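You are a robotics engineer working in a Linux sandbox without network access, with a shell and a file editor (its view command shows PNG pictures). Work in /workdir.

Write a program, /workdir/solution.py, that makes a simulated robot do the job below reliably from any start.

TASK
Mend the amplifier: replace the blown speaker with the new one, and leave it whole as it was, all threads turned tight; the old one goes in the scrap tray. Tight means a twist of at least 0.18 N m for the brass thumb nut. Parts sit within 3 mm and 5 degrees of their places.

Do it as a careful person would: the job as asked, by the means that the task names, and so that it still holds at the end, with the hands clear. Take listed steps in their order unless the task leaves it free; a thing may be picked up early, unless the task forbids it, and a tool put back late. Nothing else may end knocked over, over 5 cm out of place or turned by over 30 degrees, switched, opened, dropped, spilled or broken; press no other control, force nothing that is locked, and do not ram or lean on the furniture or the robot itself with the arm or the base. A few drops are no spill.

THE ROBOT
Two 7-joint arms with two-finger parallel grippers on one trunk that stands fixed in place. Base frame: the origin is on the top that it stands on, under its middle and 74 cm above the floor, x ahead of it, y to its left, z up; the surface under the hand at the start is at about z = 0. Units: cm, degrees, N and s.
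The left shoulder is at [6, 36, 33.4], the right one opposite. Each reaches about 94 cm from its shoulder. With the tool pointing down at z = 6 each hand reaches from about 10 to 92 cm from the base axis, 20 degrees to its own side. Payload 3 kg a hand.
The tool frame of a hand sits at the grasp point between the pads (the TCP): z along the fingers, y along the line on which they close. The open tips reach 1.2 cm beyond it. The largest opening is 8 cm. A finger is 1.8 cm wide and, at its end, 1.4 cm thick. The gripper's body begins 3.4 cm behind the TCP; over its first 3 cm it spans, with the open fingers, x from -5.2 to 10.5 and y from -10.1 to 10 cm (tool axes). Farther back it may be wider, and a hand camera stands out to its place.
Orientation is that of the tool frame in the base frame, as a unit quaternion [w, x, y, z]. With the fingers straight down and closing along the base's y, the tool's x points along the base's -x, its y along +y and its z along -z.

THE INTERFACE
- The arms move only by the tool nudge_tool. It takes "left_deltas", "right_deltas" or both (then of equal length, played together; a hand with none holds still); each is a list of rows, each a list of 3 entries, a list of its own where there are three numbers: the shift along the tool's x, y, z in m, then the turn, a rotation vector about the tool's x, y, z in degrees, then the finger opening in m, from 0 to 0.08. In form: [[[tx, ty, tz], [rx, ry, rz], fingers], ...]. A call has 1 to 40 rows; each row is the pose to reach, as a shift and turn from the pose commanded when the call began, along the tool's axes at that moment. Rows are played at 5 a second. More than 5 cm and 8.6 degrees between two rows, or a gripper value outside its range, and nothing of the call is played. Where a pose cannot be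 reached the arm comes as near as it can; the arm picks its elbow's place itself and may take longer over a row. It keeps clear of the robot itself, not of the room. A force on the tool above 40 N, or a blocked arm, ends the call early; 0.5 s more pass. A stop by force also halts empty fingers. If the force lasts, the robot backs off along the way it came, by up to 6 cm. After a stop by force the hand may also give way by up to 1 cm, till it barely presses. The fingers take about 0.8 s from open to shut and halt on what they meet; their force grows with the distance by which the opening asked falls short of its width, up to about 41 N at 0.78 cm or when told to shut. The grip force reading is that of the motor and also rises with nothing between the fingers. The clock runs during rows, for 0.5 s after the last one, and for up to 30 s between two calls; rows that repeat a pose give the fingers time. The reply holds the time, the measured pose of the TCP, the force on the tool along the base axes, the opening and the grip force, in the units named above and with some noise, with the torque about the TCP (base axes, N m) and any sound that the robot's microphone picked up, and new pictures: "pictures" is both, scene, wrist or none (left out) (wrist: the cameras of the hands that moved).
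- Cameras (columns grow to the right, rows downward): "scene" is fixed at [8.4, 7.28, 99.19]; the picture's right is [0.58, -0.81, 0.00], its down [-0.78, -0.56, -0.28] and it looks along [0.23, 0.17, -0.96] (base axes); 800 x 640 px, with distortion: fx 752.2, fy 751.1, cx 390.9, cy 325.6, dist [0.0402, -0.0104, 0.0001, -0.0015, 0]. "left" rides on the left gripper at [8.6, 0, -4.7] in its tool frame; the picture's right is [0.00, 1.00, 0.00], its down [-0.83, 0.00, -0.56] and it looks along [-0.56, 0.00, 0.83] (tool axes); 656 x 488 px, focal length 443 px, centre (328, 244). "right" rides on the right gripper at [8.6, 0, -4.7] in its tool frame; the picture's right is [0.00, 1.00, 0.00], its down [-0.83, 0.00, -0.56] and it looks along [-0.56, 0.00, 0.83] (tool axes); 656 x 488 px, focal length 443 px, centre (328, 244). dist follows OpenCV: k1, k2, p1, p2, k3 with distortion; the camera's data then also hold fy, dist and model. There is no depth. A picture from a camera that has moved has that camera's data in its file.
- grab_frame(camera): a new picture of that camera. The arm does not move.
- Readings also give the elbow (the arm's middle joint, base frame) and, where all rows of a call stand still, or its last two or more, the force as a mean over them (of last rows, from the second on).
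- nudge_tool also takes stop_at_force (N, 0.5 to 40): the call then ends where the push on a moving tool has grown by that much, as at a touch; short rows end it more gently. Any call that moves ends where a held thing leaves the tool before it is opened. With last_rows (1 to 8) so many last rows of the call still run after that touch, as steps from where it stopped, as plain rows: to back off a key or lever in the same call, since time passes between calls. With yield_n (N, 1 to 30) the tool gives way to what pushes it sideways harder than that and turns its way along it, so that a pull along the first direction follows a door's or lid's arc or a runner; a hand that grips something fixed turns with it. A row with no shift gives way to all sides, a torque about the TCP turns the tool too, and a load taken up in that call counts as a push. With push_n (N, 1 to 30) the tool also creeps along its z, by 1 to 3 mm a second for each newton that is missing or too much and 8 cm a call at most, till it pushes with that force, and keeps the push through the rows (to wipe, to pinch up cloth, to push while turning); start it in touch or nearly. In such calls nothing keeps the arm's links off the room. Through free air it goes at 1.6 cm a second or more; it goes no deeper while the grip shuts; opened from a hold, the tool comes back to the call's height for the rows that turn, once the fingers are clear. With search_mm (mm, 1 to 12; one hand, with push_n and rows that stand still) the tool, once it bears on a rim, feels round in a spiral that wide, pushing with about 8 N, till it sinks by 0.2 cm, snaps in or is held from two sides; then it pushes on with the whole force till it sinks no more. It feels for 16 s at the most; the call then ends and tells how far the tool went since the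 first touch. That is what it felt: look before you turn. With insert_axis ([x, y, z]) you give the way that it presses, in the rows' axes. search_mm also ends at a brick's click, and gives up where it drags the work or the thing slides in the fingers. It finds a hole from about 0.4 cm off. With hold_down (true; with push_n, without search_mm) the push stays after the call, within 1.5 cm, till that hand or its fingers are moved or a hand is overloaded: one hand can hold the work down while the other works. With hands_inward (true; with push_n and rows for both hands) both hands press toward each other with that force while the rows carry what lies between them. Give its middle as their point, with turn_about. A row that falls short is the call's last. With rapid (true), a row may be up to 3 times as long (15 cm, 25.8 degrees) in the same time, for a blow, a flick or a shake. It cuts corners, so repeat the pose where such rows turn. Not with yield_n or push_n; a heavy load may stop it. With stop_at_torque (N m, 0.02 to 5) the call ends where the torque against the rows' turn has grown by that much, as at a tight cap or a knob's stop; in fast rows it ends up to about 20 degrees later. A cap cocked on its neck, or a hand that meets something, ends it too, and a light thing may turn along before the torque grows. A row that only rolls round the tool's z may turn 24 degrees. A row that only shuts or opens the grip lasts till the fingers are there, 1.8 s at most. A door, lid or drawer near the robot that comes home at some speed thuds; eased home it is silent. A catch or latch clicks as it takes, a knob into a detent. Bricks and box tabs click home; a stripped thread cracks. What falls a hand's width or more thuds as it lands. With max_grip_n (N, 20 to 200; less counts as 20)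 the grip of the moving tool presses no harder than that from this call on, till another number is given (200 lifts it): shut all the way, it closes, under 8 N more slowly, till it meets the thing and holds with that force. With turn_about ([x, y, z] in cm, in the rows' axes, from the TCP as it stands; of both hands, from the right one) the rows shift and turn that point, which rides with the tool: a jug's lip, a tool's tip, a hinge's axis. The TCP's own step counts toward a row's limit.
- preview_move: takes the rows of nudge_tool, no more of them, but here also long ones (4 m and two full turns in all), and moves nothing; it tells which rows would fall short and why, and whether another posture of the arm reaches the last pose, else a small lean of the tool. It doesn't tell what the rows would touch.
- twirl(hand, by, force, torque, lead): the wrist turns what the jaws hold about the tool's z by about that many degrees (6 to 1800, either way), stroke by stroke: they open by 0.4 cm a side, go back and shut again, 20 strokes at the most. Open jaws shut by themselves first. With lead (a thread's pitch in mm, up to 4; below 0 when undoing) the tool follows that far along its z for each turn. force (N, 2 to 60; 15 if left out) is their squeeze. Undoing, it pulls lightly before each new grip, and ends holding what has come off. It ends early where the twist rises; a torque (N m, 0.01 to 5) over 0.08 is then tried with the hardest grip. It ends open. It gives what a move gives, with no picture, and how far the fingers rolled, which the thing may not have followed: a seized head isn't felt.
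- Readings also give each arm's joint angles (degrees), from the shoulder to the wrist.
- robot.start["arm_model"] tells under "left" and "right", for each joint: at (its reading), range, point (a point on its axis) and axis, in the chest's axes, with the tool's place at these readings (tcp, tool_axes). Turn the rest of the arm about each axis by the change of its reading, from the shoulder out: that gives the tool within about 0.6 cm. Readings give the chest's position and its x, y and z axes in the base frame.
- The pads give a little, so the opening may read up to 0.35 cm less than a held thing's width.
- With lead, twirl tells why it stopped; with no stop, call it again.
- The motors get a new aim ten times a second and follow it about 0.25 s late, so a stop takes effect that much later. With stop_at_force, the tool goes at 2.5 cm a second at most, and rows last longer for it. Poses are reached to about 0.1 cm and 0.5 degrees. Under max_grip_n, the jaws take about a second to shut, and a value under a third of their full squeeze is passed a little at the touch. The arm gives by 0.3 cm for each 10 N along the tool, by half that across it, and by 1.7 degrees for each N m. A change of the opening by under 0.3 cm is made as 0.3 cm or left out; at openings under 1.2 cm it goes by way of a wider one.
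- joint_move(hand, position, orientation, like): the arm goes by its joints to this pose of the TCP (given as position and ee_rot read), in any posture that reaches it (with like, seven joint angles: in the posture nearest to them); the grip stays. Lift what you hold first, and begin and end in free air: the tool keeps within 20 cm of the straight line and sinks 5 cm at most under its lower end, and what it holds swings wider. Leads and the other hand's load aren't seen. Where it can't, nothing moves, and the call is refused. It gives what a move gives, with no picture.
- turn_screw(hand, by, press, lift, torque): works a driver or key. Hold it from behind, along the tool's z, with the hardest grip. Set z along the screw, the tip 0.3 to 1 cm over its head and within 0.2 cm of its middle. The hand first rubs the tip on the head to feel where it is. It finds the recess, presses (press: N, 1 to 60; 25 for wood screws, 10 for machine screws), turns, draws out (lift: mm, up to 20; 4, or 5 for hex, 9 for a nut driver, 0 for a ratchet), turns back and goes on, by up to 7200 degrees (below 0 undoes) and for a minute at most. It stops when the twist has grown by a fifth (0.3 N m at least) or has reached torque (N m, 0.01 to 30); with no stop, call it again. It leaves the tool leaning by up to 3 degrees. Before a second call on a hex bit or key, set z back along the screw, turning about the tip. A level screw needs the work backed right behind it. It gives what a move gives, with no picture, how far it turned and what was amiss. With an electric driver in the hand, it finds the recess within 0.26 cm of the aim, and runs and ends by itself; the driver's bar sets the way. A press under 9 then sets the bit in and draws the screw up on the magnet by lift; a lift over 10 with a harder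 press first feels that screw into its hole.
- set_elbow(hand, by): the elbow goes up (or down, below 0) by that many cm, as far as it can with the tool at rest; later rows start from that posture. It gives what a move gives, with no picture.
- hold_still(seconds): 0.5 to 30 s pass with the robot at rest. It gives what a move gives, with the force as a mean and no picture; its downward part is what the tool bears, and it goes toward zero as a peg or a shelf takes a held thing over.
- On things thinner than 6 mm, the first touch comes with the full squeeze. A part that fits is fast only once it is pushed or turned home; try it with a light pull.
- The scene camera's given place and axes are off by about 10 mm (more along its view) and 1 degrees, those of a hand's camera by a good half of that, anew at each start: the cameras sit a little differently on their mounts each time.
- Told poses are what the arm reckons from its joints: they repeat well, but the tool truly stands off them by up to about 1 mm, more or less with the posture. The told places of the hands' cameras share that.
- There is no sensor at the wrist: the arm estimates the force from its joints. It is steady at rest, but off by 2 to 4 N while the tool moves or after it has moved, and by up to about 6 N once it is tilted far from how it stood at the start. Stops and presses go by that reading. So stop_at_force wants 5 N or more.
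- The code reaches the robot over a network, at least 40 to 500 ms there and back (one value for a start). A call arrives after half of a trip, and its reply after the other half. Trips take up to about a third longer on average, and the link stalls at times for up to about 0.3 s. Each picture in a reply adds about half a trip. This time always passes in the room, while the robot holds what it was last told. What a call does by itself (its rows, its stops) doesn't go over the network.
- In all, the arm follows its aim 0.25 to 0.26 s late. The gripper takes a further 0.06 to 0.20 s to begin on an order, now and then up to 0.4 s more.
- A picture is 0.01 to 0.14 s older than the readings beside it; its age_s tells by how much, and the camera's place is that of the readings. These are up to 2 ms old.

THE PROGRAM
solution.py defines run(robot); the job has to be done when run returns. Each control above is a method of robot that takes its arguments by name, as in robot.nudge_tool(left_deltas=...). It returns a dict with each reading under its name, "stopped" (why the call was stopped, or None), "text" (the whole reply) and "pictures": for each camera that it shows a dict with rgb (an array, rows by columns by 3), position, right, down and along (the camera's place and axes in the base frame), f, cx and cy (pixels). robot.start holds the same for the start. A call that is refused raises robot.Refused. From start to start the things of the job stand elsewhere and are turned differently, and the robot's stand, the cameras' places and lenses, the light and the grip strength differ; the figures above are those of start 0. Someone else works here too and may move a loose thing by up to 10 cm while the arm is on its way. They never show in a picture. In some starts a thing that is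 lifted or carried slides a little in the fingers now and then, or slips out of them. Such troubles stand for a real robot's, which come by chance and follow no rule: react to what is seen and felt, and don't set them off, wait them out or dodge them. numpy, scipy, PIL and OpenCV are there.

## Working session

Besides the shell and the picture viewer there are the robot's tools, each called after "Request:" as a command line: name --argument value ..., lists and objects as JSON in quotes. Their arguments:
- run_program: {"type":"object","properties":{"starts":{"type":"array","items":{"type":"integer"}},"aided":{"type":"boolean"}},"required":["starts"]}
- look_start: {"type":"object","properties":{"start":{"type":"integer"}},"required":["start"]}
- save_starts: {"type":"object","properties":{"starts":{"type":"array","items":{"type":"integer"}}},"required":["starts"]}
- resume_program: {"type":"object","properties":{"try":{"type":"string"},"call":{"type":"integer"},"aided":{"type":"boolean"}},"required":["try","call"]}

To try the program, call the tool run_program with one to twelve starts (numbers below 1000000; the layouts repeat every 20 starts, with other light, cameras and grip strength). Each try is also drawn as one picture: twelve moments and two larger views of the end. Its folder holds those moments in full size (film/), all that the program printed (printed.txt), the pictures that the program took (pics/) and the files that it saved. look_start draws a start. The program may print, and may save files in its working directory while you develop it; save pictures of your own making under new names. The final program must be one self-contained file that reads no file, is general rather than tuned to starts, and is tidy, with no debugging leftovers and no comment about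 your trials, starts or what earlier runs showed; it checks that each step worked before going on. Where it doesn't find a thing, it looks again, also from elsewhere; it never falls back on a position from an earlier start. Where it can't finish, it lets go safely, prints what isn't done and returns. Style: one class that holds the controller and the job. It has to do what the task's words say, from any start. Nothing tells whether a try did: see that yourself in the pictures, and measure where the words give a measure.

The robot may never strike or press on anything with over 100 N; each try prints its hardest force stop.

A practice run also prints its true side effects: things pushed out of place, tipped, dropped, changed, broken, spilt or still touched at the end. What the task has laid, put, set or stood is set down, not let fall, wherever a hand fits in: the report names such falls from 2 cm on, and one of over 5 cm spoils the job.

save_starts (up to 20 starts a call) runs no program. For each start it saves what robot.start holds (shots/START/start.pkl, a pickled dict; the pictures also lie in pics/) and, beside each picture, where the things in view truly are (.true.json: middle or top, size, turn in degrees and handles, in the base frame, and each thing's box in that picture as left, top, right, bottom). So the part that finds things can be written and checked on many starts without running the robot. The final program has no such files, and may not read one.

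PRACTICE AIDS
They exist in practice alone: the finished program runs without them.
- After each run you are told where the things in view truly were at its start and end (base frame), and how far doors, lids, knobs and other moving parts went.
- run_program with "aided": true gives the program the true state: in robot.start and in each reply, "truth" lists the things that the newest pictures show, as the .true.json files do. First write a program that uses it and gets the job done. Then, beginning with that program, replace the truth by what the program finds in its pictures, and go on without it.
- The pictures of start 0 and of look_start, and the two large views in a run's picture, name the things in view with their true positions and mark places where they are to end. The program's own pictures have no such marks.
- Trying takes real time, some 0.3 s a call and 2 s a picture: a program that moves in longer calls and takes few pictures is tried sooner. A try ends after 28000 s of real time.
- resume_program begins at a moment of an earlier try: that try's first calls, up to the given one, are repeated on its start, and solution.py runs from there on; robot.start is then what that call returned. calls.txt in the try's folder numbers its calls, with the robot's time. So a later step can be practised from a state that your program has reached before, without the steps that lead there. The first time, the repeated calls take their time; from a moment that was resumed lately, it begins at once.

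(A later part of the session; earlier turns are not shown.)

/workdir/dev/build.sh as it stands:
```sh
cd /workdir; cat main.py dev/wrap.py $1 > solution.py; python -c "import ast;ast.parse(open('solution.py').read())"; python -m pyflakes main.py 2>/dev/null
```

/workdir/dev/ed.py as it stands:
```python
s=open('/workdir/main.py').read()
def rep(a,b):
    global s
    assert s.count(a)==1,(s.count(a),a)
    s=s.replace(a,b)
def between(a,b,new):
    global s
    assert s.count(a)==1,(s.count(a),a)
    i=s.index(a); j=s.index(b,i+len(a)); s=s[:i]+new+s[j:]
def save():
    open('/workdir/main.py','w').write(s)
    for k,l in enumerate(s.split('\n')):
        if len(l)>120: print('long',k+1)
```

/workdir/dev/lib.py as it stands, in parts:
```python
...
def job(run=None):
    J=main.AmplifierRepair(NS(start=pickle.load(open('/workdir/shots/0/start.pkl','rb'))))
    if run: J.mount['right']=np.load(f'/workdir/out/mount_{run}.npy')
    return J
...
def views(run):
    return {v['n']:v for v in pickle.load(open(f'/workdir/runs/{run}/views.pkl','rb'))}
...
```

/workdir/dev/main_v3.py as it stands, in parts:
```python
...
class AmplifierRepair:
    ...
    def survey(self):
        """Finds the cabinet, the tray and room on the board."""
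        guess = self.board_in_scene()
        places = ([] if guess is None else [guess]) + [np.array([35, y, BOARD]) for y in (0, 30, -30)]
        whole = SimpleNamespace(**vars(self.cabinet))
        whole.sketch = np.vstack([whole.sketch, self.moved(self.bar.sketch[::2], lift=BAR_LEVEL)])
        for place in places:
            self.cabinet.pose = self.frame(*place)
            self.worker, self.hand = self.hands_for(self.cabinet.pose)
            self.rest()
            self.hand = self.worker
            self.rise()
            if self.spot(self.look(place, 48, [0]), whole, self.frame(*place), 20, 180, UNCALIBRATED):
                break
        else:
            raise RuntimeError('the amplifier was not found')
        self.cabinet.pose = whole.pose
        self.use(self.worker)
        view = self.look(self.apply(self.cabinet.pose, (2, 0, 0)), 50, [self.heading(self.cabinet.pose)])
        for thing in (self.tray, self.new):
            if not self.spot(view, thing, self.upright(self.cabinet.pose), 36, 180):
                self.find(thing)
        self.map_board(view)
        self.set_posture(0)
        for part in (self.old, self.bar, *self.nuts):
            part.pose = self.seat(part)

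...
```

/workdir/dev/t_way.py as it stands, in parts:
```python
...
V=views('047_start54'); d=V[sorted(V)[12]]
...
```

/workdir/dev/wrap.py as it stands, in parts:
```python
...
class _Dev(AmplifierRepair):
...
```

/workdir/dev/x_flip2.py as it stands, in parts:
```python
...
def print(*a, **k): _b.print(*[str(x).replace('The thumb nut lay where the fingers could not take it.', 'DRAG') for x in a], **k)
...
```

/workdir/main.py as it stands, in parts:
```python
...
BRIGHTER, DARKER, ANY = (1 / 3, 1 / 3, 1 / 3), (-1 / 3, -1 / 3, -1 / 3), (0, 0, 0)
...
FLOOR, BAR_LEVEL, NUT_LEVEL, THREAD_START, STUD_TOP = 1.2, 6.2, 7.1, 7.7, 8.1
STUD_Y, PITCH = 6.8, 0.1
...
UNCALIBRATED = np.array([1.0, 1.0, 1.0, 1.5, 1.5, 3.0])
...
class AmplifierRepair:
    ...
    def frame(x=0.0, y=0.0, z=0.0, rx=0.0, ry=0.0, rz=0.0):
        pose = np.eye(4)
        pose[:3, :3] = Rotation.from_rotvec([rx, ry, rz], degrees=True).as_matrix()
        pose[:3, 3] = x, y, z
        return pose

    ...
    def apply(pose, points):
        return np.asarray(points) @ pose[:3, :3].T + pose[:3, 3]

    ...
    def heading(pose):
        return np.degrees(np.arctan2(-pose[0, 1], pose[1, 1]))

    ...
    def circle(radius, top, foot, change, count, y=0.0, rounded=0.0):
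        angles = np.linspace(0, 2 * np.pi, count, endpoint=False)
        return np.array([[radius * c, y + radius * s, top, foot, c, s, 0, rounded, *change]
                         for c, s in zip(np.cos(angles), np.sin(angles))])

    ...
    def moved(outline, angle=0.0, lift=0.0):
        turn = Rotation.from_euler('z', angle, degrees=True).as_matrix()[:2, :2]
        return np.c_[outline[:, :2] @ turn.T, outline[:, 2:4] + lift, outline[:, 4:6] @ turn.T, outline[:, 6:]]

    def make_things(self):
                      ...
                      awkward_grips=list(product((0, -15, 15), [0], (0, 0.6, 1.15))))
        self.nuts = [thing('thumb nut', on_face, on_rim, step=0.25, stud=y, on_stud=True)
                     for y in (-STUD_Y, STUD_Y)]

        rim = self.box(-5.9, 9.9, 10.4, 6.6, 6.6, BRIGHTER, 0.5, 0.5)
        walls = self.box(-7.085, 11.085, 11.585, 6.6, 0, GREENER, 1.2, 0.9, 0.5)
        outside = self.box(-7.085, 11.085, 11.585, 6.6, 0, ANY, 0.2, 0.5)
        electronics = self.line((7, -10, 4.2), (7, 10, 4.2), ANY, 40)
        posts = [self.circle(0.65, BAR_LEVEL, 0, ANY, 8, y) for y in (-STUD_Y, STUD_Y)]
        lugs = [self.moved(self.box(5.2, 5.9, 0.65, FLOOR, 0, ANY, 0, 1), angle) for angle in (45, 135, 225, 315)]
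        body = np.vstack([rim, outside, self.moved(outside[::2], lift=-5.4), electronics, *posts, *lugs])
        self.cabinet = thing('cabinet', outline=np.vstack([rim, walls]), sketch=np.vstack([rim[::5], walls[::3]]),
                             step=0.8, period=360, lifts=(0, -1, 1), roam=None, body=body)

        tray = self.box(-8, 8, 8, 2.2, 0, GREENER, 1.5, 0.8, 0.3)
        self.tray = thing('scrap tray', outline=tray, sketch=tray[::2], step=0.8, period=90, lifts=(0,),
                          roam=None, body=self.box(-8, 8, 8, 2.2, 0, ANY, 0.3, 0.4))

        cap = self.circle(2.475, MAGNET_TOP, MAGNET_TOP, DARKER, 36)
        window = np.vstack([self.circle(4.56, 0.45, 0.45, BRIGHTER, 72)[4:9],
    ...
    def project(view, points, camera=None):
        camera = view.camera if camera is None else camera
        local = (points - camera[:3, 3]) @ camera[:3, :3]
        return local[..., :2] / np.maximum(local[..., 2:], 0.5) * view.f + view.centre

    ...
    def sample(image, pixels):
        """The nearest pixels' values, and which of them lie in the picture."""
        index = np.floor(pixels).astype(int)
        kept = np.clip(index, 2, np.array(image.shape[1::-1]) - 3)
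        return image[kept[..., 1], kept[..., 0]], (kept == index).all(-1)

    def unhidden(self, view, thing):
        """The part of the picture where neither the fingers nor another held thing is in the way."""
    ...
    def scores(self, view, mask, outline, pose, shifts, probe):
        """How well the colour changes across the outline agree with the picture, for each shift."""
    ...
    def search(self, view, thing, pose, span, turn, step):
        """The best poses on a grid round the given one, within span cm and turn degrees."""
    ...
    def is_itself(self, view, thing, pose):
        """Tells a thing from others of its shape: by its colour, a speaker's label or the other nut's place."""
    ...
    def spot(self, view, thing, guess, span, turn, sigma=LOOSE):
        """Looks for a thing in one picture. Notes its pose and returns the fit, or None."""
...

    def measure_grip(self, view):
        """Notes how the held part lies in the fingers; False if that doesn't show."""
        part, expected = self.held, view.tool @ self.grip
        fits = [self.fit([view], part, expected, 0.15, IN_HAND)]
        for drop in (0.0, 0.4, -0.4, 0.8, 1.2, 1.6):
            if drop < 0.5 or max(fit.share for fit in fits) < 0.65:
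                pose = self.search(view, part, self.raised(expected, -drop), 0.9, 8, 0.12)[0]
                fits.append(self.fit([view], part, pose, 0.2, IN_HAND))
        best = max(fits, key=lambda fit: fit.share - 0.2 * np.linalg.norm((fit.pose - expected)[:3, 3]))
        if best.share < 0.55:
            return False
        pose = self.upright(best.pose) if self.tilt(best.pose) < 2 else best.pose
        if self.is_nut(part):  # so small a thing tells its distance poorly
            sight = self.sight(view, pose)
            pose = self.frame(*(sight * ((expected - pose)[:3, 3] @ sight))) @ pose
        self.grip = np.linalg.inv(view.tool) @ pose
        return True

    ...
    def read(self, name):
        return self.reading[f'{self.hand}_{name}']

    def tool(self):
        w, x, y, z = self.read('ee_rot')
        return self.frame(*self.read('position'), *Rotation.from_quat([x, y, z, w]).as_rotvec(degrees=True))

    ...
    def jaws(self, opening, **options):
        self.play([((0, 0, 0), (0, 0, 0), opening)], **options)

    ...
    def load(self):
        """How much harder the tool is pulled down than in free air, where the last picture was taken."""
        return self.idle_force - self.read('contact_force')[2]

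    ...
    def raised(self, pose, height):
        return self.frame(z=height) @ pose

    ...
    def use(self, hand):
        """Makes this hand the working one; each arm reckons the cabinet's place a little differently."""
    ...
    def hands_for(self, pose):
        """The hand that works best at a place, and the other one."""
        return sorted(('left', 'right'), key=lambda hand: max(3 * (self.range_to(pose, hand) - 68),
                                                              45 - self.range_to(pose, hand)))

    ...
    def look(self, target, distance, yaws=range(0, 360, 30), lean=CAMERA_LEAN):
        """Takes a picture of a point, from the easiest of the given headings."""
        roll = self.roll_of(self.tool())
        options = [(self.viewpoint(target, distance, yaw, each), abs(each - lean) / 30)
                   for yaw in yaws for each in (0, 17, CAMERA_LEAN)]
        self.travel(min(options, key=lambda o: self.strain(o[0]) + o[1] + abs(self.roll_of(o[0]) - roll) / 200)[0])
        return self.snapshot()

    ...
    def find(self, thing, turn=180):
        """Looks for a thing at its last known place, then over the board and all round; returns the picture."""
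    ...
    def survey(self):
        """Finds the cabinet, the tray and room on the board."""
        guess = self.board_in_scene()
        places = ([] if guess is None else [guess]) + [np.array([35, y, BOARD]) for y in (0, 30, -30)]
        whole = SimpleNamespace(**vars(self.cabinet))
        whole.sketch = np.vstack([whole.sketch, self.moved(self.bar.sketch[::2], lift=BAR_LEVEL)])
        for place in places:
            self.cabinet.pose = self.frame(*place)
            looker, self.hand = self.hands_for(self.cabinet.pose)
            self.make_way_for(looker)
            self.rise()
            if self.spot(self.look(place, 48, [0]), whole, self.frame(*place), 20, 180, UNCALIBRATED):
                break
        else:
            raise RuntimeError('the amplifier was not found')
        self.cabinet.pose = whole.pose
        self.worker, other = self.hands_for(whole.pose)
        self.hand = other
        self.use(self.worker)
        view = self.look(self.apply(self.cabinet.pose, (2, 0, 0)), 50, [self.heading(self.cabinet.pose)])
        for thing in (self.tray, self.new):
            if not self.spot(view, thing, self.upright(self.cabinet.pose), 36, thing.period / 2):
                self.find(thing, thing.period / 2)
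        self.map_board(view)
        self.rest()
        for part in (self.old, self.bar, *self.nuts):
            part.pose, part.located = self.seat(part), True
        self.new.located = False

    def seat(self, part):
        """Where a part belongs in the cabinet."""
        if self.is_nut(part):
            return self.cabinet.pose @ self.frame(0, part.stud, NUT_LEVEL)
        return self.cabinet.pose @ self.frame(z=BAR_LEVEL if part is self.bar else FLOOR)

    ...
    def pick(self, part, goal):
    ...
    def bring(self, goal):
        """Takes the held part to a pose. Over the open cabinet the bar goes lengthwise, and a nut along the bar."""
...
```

View /workdir/out/a.jpg

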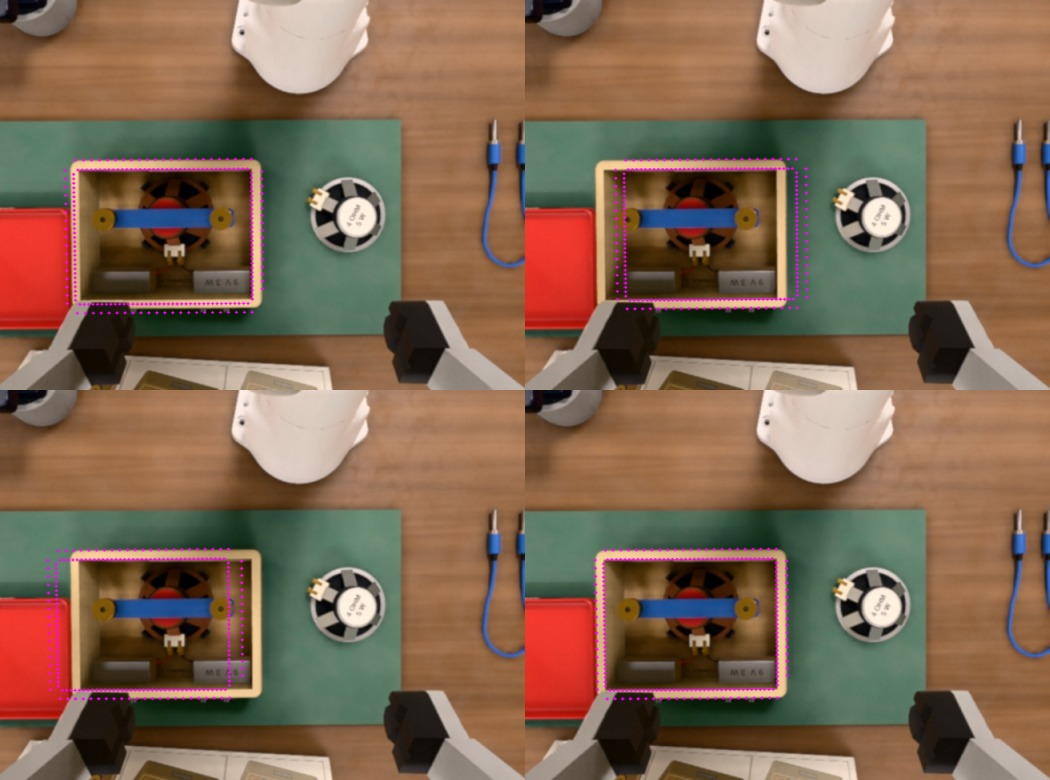

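```bash
cd /workdir/dev; cat > edit14.py <<'EOF'
from ed import *
rep('''        whole = SimpleNamespace(**vars(self.cabinet))
        whole.sketch = np.vstack([whole.sketch, self.moved(self.bar.sketch[::2], lift=BAR_LEVEL)])
''','')
rep('''self.look(place, 48, [0]), whole, self.frame(*place)''','''self.look(place, 48, [0]), self.cabinet, self.frame(*place)''')
rep('''        self.cabinet.pose = whole.pose
        self.worker, other = self.hands_for(whole.pose)
        self.hand = other
        self.use(self.worker)
''','''        self.worker, self.hand = self.hands_for(self.cabinet.pose)
        self.use(self.worker)
        self.tell_way_round(self.find(self.cabinet))
''')
rep('''    def measure_grip(self, view):
''','''    def tell_way_round(self, view):
        """The cabinet's walls look the same from either end, so the clamp bar tells which way round it stands."""
        poses, mask = (self.cabinet.pose, self.cabinet.pose @ self.frame(4, rz=180)), self.unhidden(view, self.bar)
        marks = [self.scores(view, mask, self.bar.sketch, self.raised(pose, BAR_LEVEL), np.zeros((1, 3)), 0.5)[0]
                 for pose in poses]
        if max(marks) - max(0, min(marks)) < 0.25:
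            raise LookupError('the clamp bar was not seen in the cabinet')
        self.cabinet.pose = poses[np.argmax(marks)]

    def measure_grip(self, view):
''')
rep('''        posts = [self.circle(0.65, BAR_LEVEL, 0, ANY, 8, y) for y in (-STUD_Y, STUD_Y)]
''','''        inside = np.vstack([rim, *(self.circle(0.65, BAR_LEVEL, 0, ANY, 8, y) for y in (-STUD_Y, STUD_Y))])
''')
rep('''        body = np.vstack([rim, outside, self.moved(outside[::2], lift=-5.4), electronics, *posts, *lugs])
''','''        body = np.vstack([inside, self.moved(inside, lift=-3.6), outside, self.moved(outside[::2], lift=-5.4),
                          electronics, *lugs])
''')
save()
EOF
python edit14.py; python t_way.py | awk '/st /{n++} /grip/{print n, $0; n=0}'
cat > t_round.py <<'EOF'
from lib import *
from main import *
import glob,os
from multiprocessing import Pool
def one(run):
    try: V=views(run)
    except Exception: return None
    ks=sorted(V)
    if len(ks)<12 or 'png' not in V[ks[0]] or abs(V[ks[0]]['mount']).any(): return None
    J=job(); d=V[ks[0]]; v=load(J,d); g=d['poses']['cab']
    f=J.spot(v,J.cabinet,g,20,180,UNCALIBRATED)
    mid=J.apply(J.cabinet.pose,(2,0,0)); true=J.apply(V[ks[9]]['poses']['cab'],(2,0,0))
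    M=[]
    for k in ks[5:9]:
        v=load(J,V[k]); J.cabinet.pose=V[ks[9]]['poses']['cab']
        poses, mask = (J.cabinet.pose, J.cabinet.pose @ J.frame(4, rz=180)), J.unhidden(v, J.bar)
        M.append([J.scores(v, mask, J.bar.sketch, J.raised(p, BAR_LEVEL), np.zeros((1, 3)), 0.5)[0] for p in poses])
    M=np.array(M)
    return run, f and round(f.share,2), round(float(np.linalg.norm((mid-true)[:2])),1), M[:,0].min().round(2), M[:,1].max().round(2)
runs=sorted(os.path.basename(os.path.dirname(p)) for p in glob.glob('/workdir/runs/0[345]*/views.pkl'))
with Pool(os.cpu_count()) as P: R=[r for r in P.map(one,runs) if r]
print(len(R),'first look failed',[r[:3] for r in R if not r[1] or r[2]>2])
print('right way min',sorted((r[3],r[0]) for r in R)[:4],'wrong way max',sorted((r[4],r[0]) for r in R)[-4:])
EOF
nproc; time python t_round.py 2>&1 | tail -5 | cut -c1-900
```

```text
4     grip yaw 170 tilt 0 z 4.15 strain 7.8 0.43/0.32
3     grip yaw 89 tilt 0 z 4.15 strain 7.4 0.33/0.50
6     grip yaw 170 tilt 0 z 4.15 strain 7.2 0.46/0.34
4     grip yaw 89 tilt 0 z 4.15 strain 7.0 0.35/0.51
1     grip yaw 160 tilt 0 z 4.15 strain 5.3 0.97/0.35
2     grip yaw 170 tilt 0 z 4.15 strain 9.9 0.41/0.20
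4     grip yaw -170 tilt 0 z 4.15 strain 8.1 0.44/0.32
6     grip yaw -170 tilt 0 z 4.15 strain 7.7 0.46/0.34
2     grip yaw -170 tilt 0 z 4.15 strain 7.5 0.48/0.36
2
84 first look failed []
right way min [(np.float64(0.04), '053_start11'), (np.float64(0.26), '031_start4'), (np.float64(0.26), '032_start40'), (np.float64(0.26), '033_start4')] wrong way max [(np.float64(0.32), '044_start103'), (np.float64(0.32), '045_start107'), (np.float64(0.33), '043_start103'), (np.float64(0.76), '053_start11')]
real	5m3.154s
user	8m12.180s
sys	0m44.881s
```

```bash
cd /workdir/dev; cat > t_round.py <<'EOF'
from lib import *
from main import *
import glob,os
from multiprocessing import Pool
def one(run):
    try: V=views(run)
    except Exception: return None
    ks=sorted(V)
    if len(ks)<12 or 'png' not in V[ks[0]] or abs(V[ks[0]]['mount']).any() or run=='053_start11': return None
    J=job(); M=[]
    for k in (ks[1],ks[4],ks[6],ks[8]):
        v=load(J,V[k]); J.mount[J.hand]=V[ks[9]]['mount']; v.camera=v.told@J.frame(*J.mount[J.hand]); c=V[ks[9]]['poses']['cab']
        row=[]
        for p in (c, c @ J.frame(4, rz=180)):
            col=J.sample(v.log,J.project(v,J.apply(J.raised(p,BAR_LEVEL),J.circle(0.45,1.3,0,ANY,24)[:,:3])))[0]
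            row.append(np.median(col[:,1]-col[:,2]))
        M.append(row)
    return M
runs=sorted(os.path.basename(os.path.dirname(p)) for p in glob.glob('/workdir/runs/0[345]*/views.pkl'))
with Pool(2) as P: R=np.array([r for r in P.map(one,runs) if r])
print(R.shape,'right way max',R[:,:,0].max(0),'wrong way min',R[:,:,1].min(0))
EOF
time python t_round.py 2>&1 | tail -5 | cut -c1-900
```

```text
(83, 4, 2) right way max [-0.46 -0.47 -0.34 -0.46] wrong way min [0.14 0.28 0.27 0.06]
real	0m4.002s
user	0m5.581s
sys	0m1.596s
```

```bash
cd /workdir/dev; cat > edit15.py <<'EOF'
from ed import *
between('''        poses, mask = (self.cabinet.pose, self''','''    def measure_grip''','''        poses = [pose for pose in (self.cabinet.pose, self.cabinet.pose @ self.frame(4, rz=180))
                 if self.is_itself(view, self.bar, self.raised(pose, BAR_LEVEL))]
        if len(poses) != 1:
            raise LookupError('the clamp bar was not seen in the cabinet')
        self.cabinet.pose = poses[0]

''')
save()
EOF
python edit15.py
cat > x_nutlate.py <<'EOF'

# a nut falls in while the clamp is on: once on the way off, once on the way on
_fit_nut0 = _Dev.fit_nut; _unscrew0 = _Dev.unscrew
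def _let_fall(s, nut):
    rng = np.random.default_rng(int(s.robot.start['right_position'][0] * 100) + s.robot.n)
    x, y = [(-2.9, 7.0), (2.9, 7.5), (-1.5, 9.4), (1.0, 9.6), (-3.2, 4.5), (3.0, 5.0)][rng.integers(6)]
    goal = s.cabinet.pose @ s.frame(x, y * np.sign(nut.stud), 8.2)
    goal = goal @ s.frame(rz=s.heading(s.tool() @ s.grip) - s.heading(goal))
    s.bring(goal)
    s._count = 0
    s.jaws(nut.squeeze)
def _fit_nut(s, nut):
    which = int(s.robot.start['right_position'][0] * 100) % 2
    if nut is s.nuts[which] and not getattr(s, '_done2', False):
        s.pick(nut, s.seat(nut)); s._done2 = True
        _let_fall(s, nut)
    return _fit_nut0(s, nut)
def _unscrew(s, nut):
    _unscrew0(s, nut)
    which = int(s.robot.start['right_position'][1] * 100) % 2
    if nut is s.nuts[which] and not getattr(s, '_done1', False):
        s._done1 = True
        _let_fall(s, nut)
_Dev.fit_nut, _Dev.unscrew = _fit_nut, _unscrew
EOF
sh build.sh "dev/x_slip.py dev/x_nutlate.py"
```

```text
(no output)
```

Request:
run_program --starts '[11,8,27,34]' --aided true

```text
start 11: the program ran to its end; ended at 1266 s after 624 calls; force stops 0; side effects: none; picture: runs/054_start11/film.png
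truly, at the start (base frame, cm): new speaker middle [30.0, 42.1, 3.4], turned 152.0 degrees; clamp bar middle [30.0, 19.0, 7.6], turned -90.0 degrees; brass thumb nut middle [30.0, 25.8, 8.6], turned -90.0 degrees; brass thumb nut middle [30.0, 12.2, 8.6], turned -90.0 degrees; blown speaker middle [30.4, 19.0, 4.6], turned -90.0 degrees; scrap tray top [37.0, -3.2, 1.3], turned -90.0 degrees; speaker change leaflet middle [60.0, 18.3, 13.3], turned -94.0 degrees; scrap tray middle [37.0, -3.2, 2.0], turned -90.0 degrees; practice amplifier cabinet middle [32.7, 19.0, 4.9], turned -90.0 degrees; amplifier work board middle [32.0, 19.0, 0.5], turned -90.0 degrees; blue pedal lead middle [31.4, 65.3, 0.4]; drum pad set power switch middle [80.6, -22.0, 9.0], turned to -0.0 degrees (shut 0.0, open 36.0); blue patch plug middle [20.5, 63.2, 0.7], turned -90.0 degrees; red pedal lead middle [31.4, 73.7, 0.4]; drum pad set middle [93.0, -3.0, 4.8], turned -90.0 degrees
truly, at the end (base frame, cm): new speaker middle [30.6, 18.8, 4.6], turned -90.0 degrees; clamp bar middle [30.3, 18.8, 7.6], turned -90.0 degrees; brass thumb nut middle [30.2, 25.6, 8.6], turned 173.0 degrees; brass thumb nut middle [30.3, 12.0, 8.6], turned -152.0 degrees; blown speaker middle [37.5, -3.4, 3.8], turned -130.0 degrees; scrap tray top [37.0, -3.2, 1.3], turned -90.0 degrees; blue pedal lead middle [31.4, 65.3, 0.4]; yellow pedal lead middle [31.4, -27.3, 0.4]; green pedal lead middle [31.4, -35.7, 0.4]; blue patch plug middle [20.5, 63.2, 0.7], turned -90.0 degrees; yellow patch plug middle [20.5, -25.2, 0.7], turned -90.0 degrees; scrap tray middle [37.0, -3.2, 2.0], turned -90.0 degrees; yellow patch plug middle [20.5, -29.4, 0.7], turned -90.0 degrees
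truly, parts that move: drum pad set power switch turns from 0 (shut) to 36 (open) degrees: -0 at the start, -0 to -0 on the way, -0 at the end
slip at [32.9 11.3 10.6] 82: The thumb nut slipped out of the fingers.
landed [([30.0, 25.7, 8.6], -90.0, 0), ([32.9, 11.3, 2.7], -176.0, 0)]
161: The thumb nut lay where the fingers could not take it.
slip at [27.  25.7 10.6] 307: The thumb nut slipped out of the fingers.
landed [([27.0, 25.8, 2.7], -154.0, 0), ([26.4, -4.2, 1.5], 43.0, 0)]
335: The thumb nut lay where the fingers could not take it.
345: The thumb nut lay where the fingers could not take it.
355: The thumb nut lay where the fingers could not take it.
365: The thumb nut lay where the fingers could not take it.
375: The thumb nut lay where the fingers could not take it.
385: The thumb nut lay where the fingers could not take it.
439: The clamp had to come off again for a fallen nut.
The amplifier is mended.
cpu 86

start 8: the program ran to its end; ended at 1471 s after 676 calls; force stops 0; side effects: none; picture: runs/054_start8/film.png
truly, at the start (base frame, cm): new speaker middle [41.7, 40.9, 3.4], turned -175.0 degrees; clamp bar middle [30.0, 19.0, 7.6], turned -90.0 degrees; brass thumb nut middle [30.0, 25.8, 8.6], turned -90.0 degrees; brass thumb nut middle [30.0, 12.2, 8.6], turned -90.0 degrees; blown speaker middle [30.4, 19.0, 4.6], turned -90.0 degrees; scrap tray top [37.0, -3.2, 1.3], turned -90.0 degrees; speaker change leaflet middle [60.2, 20.4, 13.3], turned -90.0 degrees; scrap tray middle [37.0, -3.2, 2.0], turned -90.0 degrees; practice amplifier cabinet middle [32.6, 19.0, 4.9], turned -90.0 degrees; blue pedal lead middle [31.4, 65.3, 0.4]; amplifier work board middle [32.0, 19.0, 0.5], turned -90.0 degrees; blue patch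 plug middle [20.5, 63.2, 0.7], turned -90.0 degrees; red pedal lead middle [31.4, 73.7, 0.4]; blue patch plug middle [20.5, 67.4, 0.7], turned -90.0 degrees; red patch plug middle [20.5, 71.6, 0.7], turned -90.0 degrees; drum pad set middle [93.0, -3.0, 4.8], turned -90.0 degrees
truly, at the end (base frame, cm): new speaker middle [30.5, 19.0, 4.6], turned -90.0 degrees; clamp bar middle [30.0, 19.0, 7.6], turned -90.0 degrees; brass thumb nut middle [30.0, 25.7, 8.6], turned 36.0 degrees; brass thumb nut middle [30.0, 12.1, 8.6], turned -88.0 degrees; blown speaker middle [37.4, -3.2, 3.8], turned -120.0 degrees; scrap tray top [37.0, -3.1, 1.3], turned -90.0 degrees; yellow pedal lead middle [31.4, -27.3, 0.4]; blue pedal lead middle [31.4, 65.3, 0.4]; green pedal lead middle [31.4, -35.7, 0.4]; red pedal lead middle [31.4, 73.7, 0.4]; yellow patch plug middle [20.5, -25.2, 0.7], turned -90.0 degrees; blue patch plug middle [20.5, 63.2, 0.7], turned -90.0 degrees; scrap tray middle [37.0, -3.1, 2.0], turned -90.0 degrees; yellow patch plug middle [20.5, -29.4, 0.7], turned -90.0 degrees; blue patch plug middle [20.5, 67.4, 0.7], turned -90.0 degrees; green patch plug middle [20.5, -33.6, 0.7], turned -90.0 degrees
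slip at [31.1  9.4 10.6] 78: The thumb nut slipped out of the fingers.
landed [([30.0, 25.8, 8.6], -90.0, 0), ([32.5, 13.3, 3.3], -65.0, 90)]
159: The thumb nut lay where the fingers could not take it.
169: The thumb nut lay where the fingers could not take it.
179: The thumb nut lay where the fingers could not take it.
189: The thumb nut lay where the fingers could not take it.
slip at [31.2  9.5 10.6] 343: The thumb nut slipped out of the fingers.
landed [([30.0, 25.8, 8.8], 162.0, 0), ([32.1, 10.8, 2.7], -150.0, 180)]
409: The thumb nut lay where the fingers could not take it.
461: The clamp had to come off again for a fallen nut.
528: The thread did not take the nut that way up.
The amplifier is mended.
cpu 77

start 27: the program ran to its end; ended at 1797 s after 890 calls; force stops 0; side effects: none; picture: runs/054_start27/film.png
truly, at the start (base frame, cm): new speaker middle [36.3, 45.4, 3.4], turned 180.0 degrees; clamp bar middle [30.0, 19.0, 7.6], turned -90.0 degrees; brass thumb nut middle [30.0, 25.8, 8.6], turned -90.0 degrees; brass thumb nut middle [30.0, 12.2, 8.6], turned -90.0 degrees; blown speaker middle [30.4, 19.0, 4.6], turned -90.0 degrees; scrap tray top [37.0, -3.2, 1.3], turned -90.0 degrees; speaker change leaflet middle [60.5, 20.7, 13.3], turned -93.0 degrees; scrap tray middle [37.0, -3.2, 2.0], turned -90.0 degrees; practice amplifier cabinet middle [32.7, 19.0, 4.9], turned -90.0 degrees; amplifier work board middle [32.0, 19.0, 0.5], turned -90.0 degrees; blue pedal lead middle [31.4, 65.3, 0.4]; drum pad set power switch middle [80.6, -22.0, 9.0], turned to -0.0 degrees (shut 0.0, open 36.0); blue patch plug middle [20.5, 63.2, 0.7], turned -90.0 degrees; snare pad middle [95.0, 12.0, 8.5], slid to -0.0 (shut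 0.0, open 0.3); red pedal lead middle [31.4, 73.7, 0.4]
truly, at the end (base frame, cm): new speaker middle [30.4, 18.6, 4.6], turned -89.0 degrees; clamp bar middle [29.9, 18.6, 7.6], turned -90.0 degrees; brass thumb nut middle [29.8, 25.4, 8.6], turned 60.0 degrees; brass thumb nut middle [30.0, 11.8, 8.6], turned -87.0 degrees; blown speaker middle [37.4, -3.5, 3.8], turned -130.0 degrees; scrap tray top [37.0, -3.2, 1.3], turned -90.0 degrees; blue pedal lead middle [31.4, 65.3, 0.4]; yellow pedal lead middle [31.4, -27.3, 0.4]; green pedal lead middle [31.4, -35.7, 0.4]; red pedal lead middle [31.4, 73.7, 0.4]; blue patch plug middle [20.5, 63.2, 0.7], turned -90.0 degrees; yellow patch plug middle [20.5, -25.2, 0.7], turned -90.0 degrees; blue patch plug middle [20.5, 67.4, 0.7], turned -90.0 degrees; scrap tray middle [37.0, -3.2, 2.0], turned -90.0 degrees; yellow patch plug middle [20.5, -29.4, 0.7], turned -90.0 degrees; red patch plug middle [20.5, 71.6, 0.7], turned -90.0 degrees
truly, parts that move: drum pad set power switch turns from 0 (shut) to 36 (open) degrees: -0 at the start, -0 to -0 on the way, -0 at the end; snare pad slides from 0 (shut) to 3 (open) mm: -0 at the start, -0 to -0 on the way, -0 at the end
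slip at [28.4  9.5 10.5] 79: The thumb nut slipped out of the fingers.
landed [([30.0, 25.7, 8.6], -90.0, 0), ([27.5, 12.0, 2.7], 93.0, 180)]
163: The thumb nut lay where the fingers could not take it.
173: The thumb nut lay where the fingers could not take it.
183: The thumb nut lay where the fingers could not take it.
193: The thumb nut lay where the fingers could not take it.
203: The thumb nut lay where the fingers could not take it.
213: The thumb nut lay where the fingers could not take it.
223: The thumb nut lay where the fingers could not take it.
357: The clamp bar did not lie in the fingers as it should.
slip at [26.7 14.2 10.6] 433: The thumb nut slipped out of the fingers.
landed [([29.8, 25.7, 8.8], 96.0, 0), ([26.1, 10.0, 3.3], -34.0, 90)]
497: The thumb nut lay where the fingers could not take it.
510: The thumb nut lay where the fingers could not take it.
520: The thumb nut lay where the fingers could not take it.
530: The thumb nut lay where the fingers could not take it.
540: The thumb nut lay where the fingers could not take it.
550: The thumb nut lay where the fingers could not take it.
560: The thumb nut lay where the fingers could not take it.
612: The clamp had to come off again for a fallen nut.
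692: The thread did not take the nut that way up.
The amplifier is mended.
cpu 130

start 34: the program ran to its end; ended at 1723 s after 712 calls; force stops 1, the hardest at 40 N; side effects: none; picture: runs/054_start34/film.png
truly, at the start (base frame, cm): new speaker middle [39.9, 45.9, 3.4], turned 48.0 degrees; clamp bar middle [30.0, 19.0, 7.6], turned -90.0 degrees; brass thumb nut middle [30.0, 25.8, 8.6], turned -90.0 degrees; brass thumb nut middle [30.0, 12.2, 8.6], turned -90.0 degrees; blown speaker middle [30.4, 19.0, 4.6], turned -90.0 degrees; scrap tray top [37.0, -3.2, 1.3], turned -90.0 degrees; speaker change leaflet middle [59.3, 20.0, 13.3], turned -89.0 degrees; scrap tray middle [37.0, -3.2, 2.0], turned -90.0 degrees; practice amplifier cabinet middle [32.7, 19.0, 4.9], turned -90.0 degrees; amplifier work board middle [32.0, 19.0, 0.5], turned -90.0 degrees; blue pedal lead middle [31.4, 65.3, 0.4]; blue patch plug middle [20.5, 63.2, 0.7], turned -90.0 degrees; red pedal lead middle [31.4, 73.7, 0.4]; blue patch plug middle [20.5, 67.4, 0.7], turned -90.0 degrees; drum pad set power switch middle [80.6, -22.0, 9.0], turned to -0.0 degrees (shut 0.0, open 36.0); red patch plug middle [20.5, 71.6, 0.7], turned -90.0 degrees
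truly, at the end (base frame, cm): new speaker middle [30.4, 18.7, 4.6], turned -90.0 degrees; clamp bar middle [29.9, 18.8, 7.6], turned -90.0 degrees; brass thumb nut middle [29.9, 25.5, 8.6], turned 2.0 degrees; brass thumb nut middle [29.9, 11.9, 8.6], turned 9.0 degrees; blown speaker middle [37.5, -3.5, 3.8], turned -130.0 degrees; scrap tray top [37.0, -3.2, 1.3], turned -90.0 degrees; yellow pedal lead middle [31.4, -27.3, 0.4]; blue pedal lead middle [31.4, 65.3, 0.4]; green pedal lead middle [31.4, -35.7, 0.4]; red pedal lead middle [31.4, 73.7, 0.4]; yellow patch plug middle [20.5, -25.2, 0.7], turned -90.0 degrees; blue patch plug middle [20.5, 63.2, 0.7], turned -90.0 degrees; scrap tray middle [37.0, -3.2, 2.0], turned -90.0 degrees; yellow patch plug middle [20.5, -29.4, 0.7], turned -90.0 degrees; blue patch plug middle [20.5, 67.4, 0.7], turned -90.0 degrees; red patch plug middle [20.5, 71.6, 0.7], turned -90.0 degrees
truly, parts that move: drum pad set power switch turns from 0 (shut) to 36 (open) degrees: -0 at the start, -0 to -0 on the way, -0 at the end
slip at [31.   9.4 10.8] 80: The thumb nut slipped out of the fingers.
landed [([30.0, 25.7, 8.6], -90.0, 0), ([35.5, 11.1, 3.4], 154.0, 90)]
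164: The thumb nut lay where the fingers could not take it.
174: The thumb nut lay where the fingers could not take it.
288: The clamp bar does not sit right.
slip at [28.2 28.3 10.7] 312: The thumb nut slipped out of the fingers.
landed [([25.0, 25.3, 3.3], 78.0, 90), ([26.2, -4.1, 1.5], 87.0, 180)]
336: The thumb nut lay where the fingers could not take it.
346: The thumb nut lay where the fingers could not take it.
356: The thumb nut lay where the fingers could not take it.
370: The thumb nut lay where the fingers could not take it.
380: The thumb nut lay where the fingers could not take it.
390: The thumb nut lay where the fingers could not take it.
400: The thumb nut lay where the fingers could not take it.
452: The clamp had to come off again for a fallen nut.
519: The thread did not take the nut that way up.
The amplifier is mended.
cpu 111
```

```bash
cd /workdir; cp main.py dev/main_v13.py; cp main.py solution.py; wc -l solution.py; awk 'length>120' solution.py | wc -l
python - <<'EOF'
import ast,re
src=open('/workdir/solution.py').read(); tree=ast.parse(src)
cls=[n for n in tree.body if isinstance(n,ast.ClassDef)]
print('classes',[c.name for c in cls],'functions',[n.name for n in tree.body if isinstance(n,ast.FunctionDef)])
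print('unused methods',[f.name for f in cls[0].body if isinstance(f,ast.FunctionDef) and f.name!='__init__' and not re.search(r'\.'+f.name+r'\b',src)])
names=[t.id for n in tree.body if isinstance(n,ast.Assign) for x in n.targets for t in ast.walk(x) if isinstance(t,ast.Name)]
print('unused constants',[n for n in names if len(re.findall(r'\b'+n+r'\b',src))<2])
print('file access / aids',re.findall(r'open\(|pickle|np\.load|imread|imwrite|truth|aided',src))
EOF
grep -n '#' solution.py | grep -v -- '-----' | cut -c1-150; grep -h "# twist" runs/054_start*/log.txt | awk '{print $3}' | sort -n | awk '$1>0' | sed -n '1p;$p'
```

```text
1441 solution.py
0
classes ['AmplifierRepair'] functions ['run']
unused methods []
unused constants []
file access / aids []
16:# How the colour changes across an edge, from a thing's inside to its outside.
20:# The amplifier, measured from the middle of the speaker's seat at the level of the work board.
24:# To either side on the cabinet's floor: the spot where the fingers fit round a nut, and the lane behind the stud.
27:# The hand, in the tool frame.
30:# Blocks of its body and a box round them all: from and to which x, to which y, and from how far behind the TCP.
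37:# Nearer to its shoulder than this, an upright hand needs the elbow swung inward by so much.
41:# How freely a fit may change x, y, z and the turns about them.
49:# Offsets along the tool's x and y to try when a hole does not slip over its stud.
110:    # A row of an outline: x, y, top, foot, outward normal (2), slope, edge radius, colour change (3).
111:    # Where a side faces the camera, its edge is seen at the foot, otherwise at the top.
470:        if self.is_nut(part):  # so small a thing tells its distance poorly
1050:            lag = 0.3 * slides_low * way @ tool[:3, :2]  # the nut falls behind, and the tips must not run off it
0.14
0.5700000000000001
```

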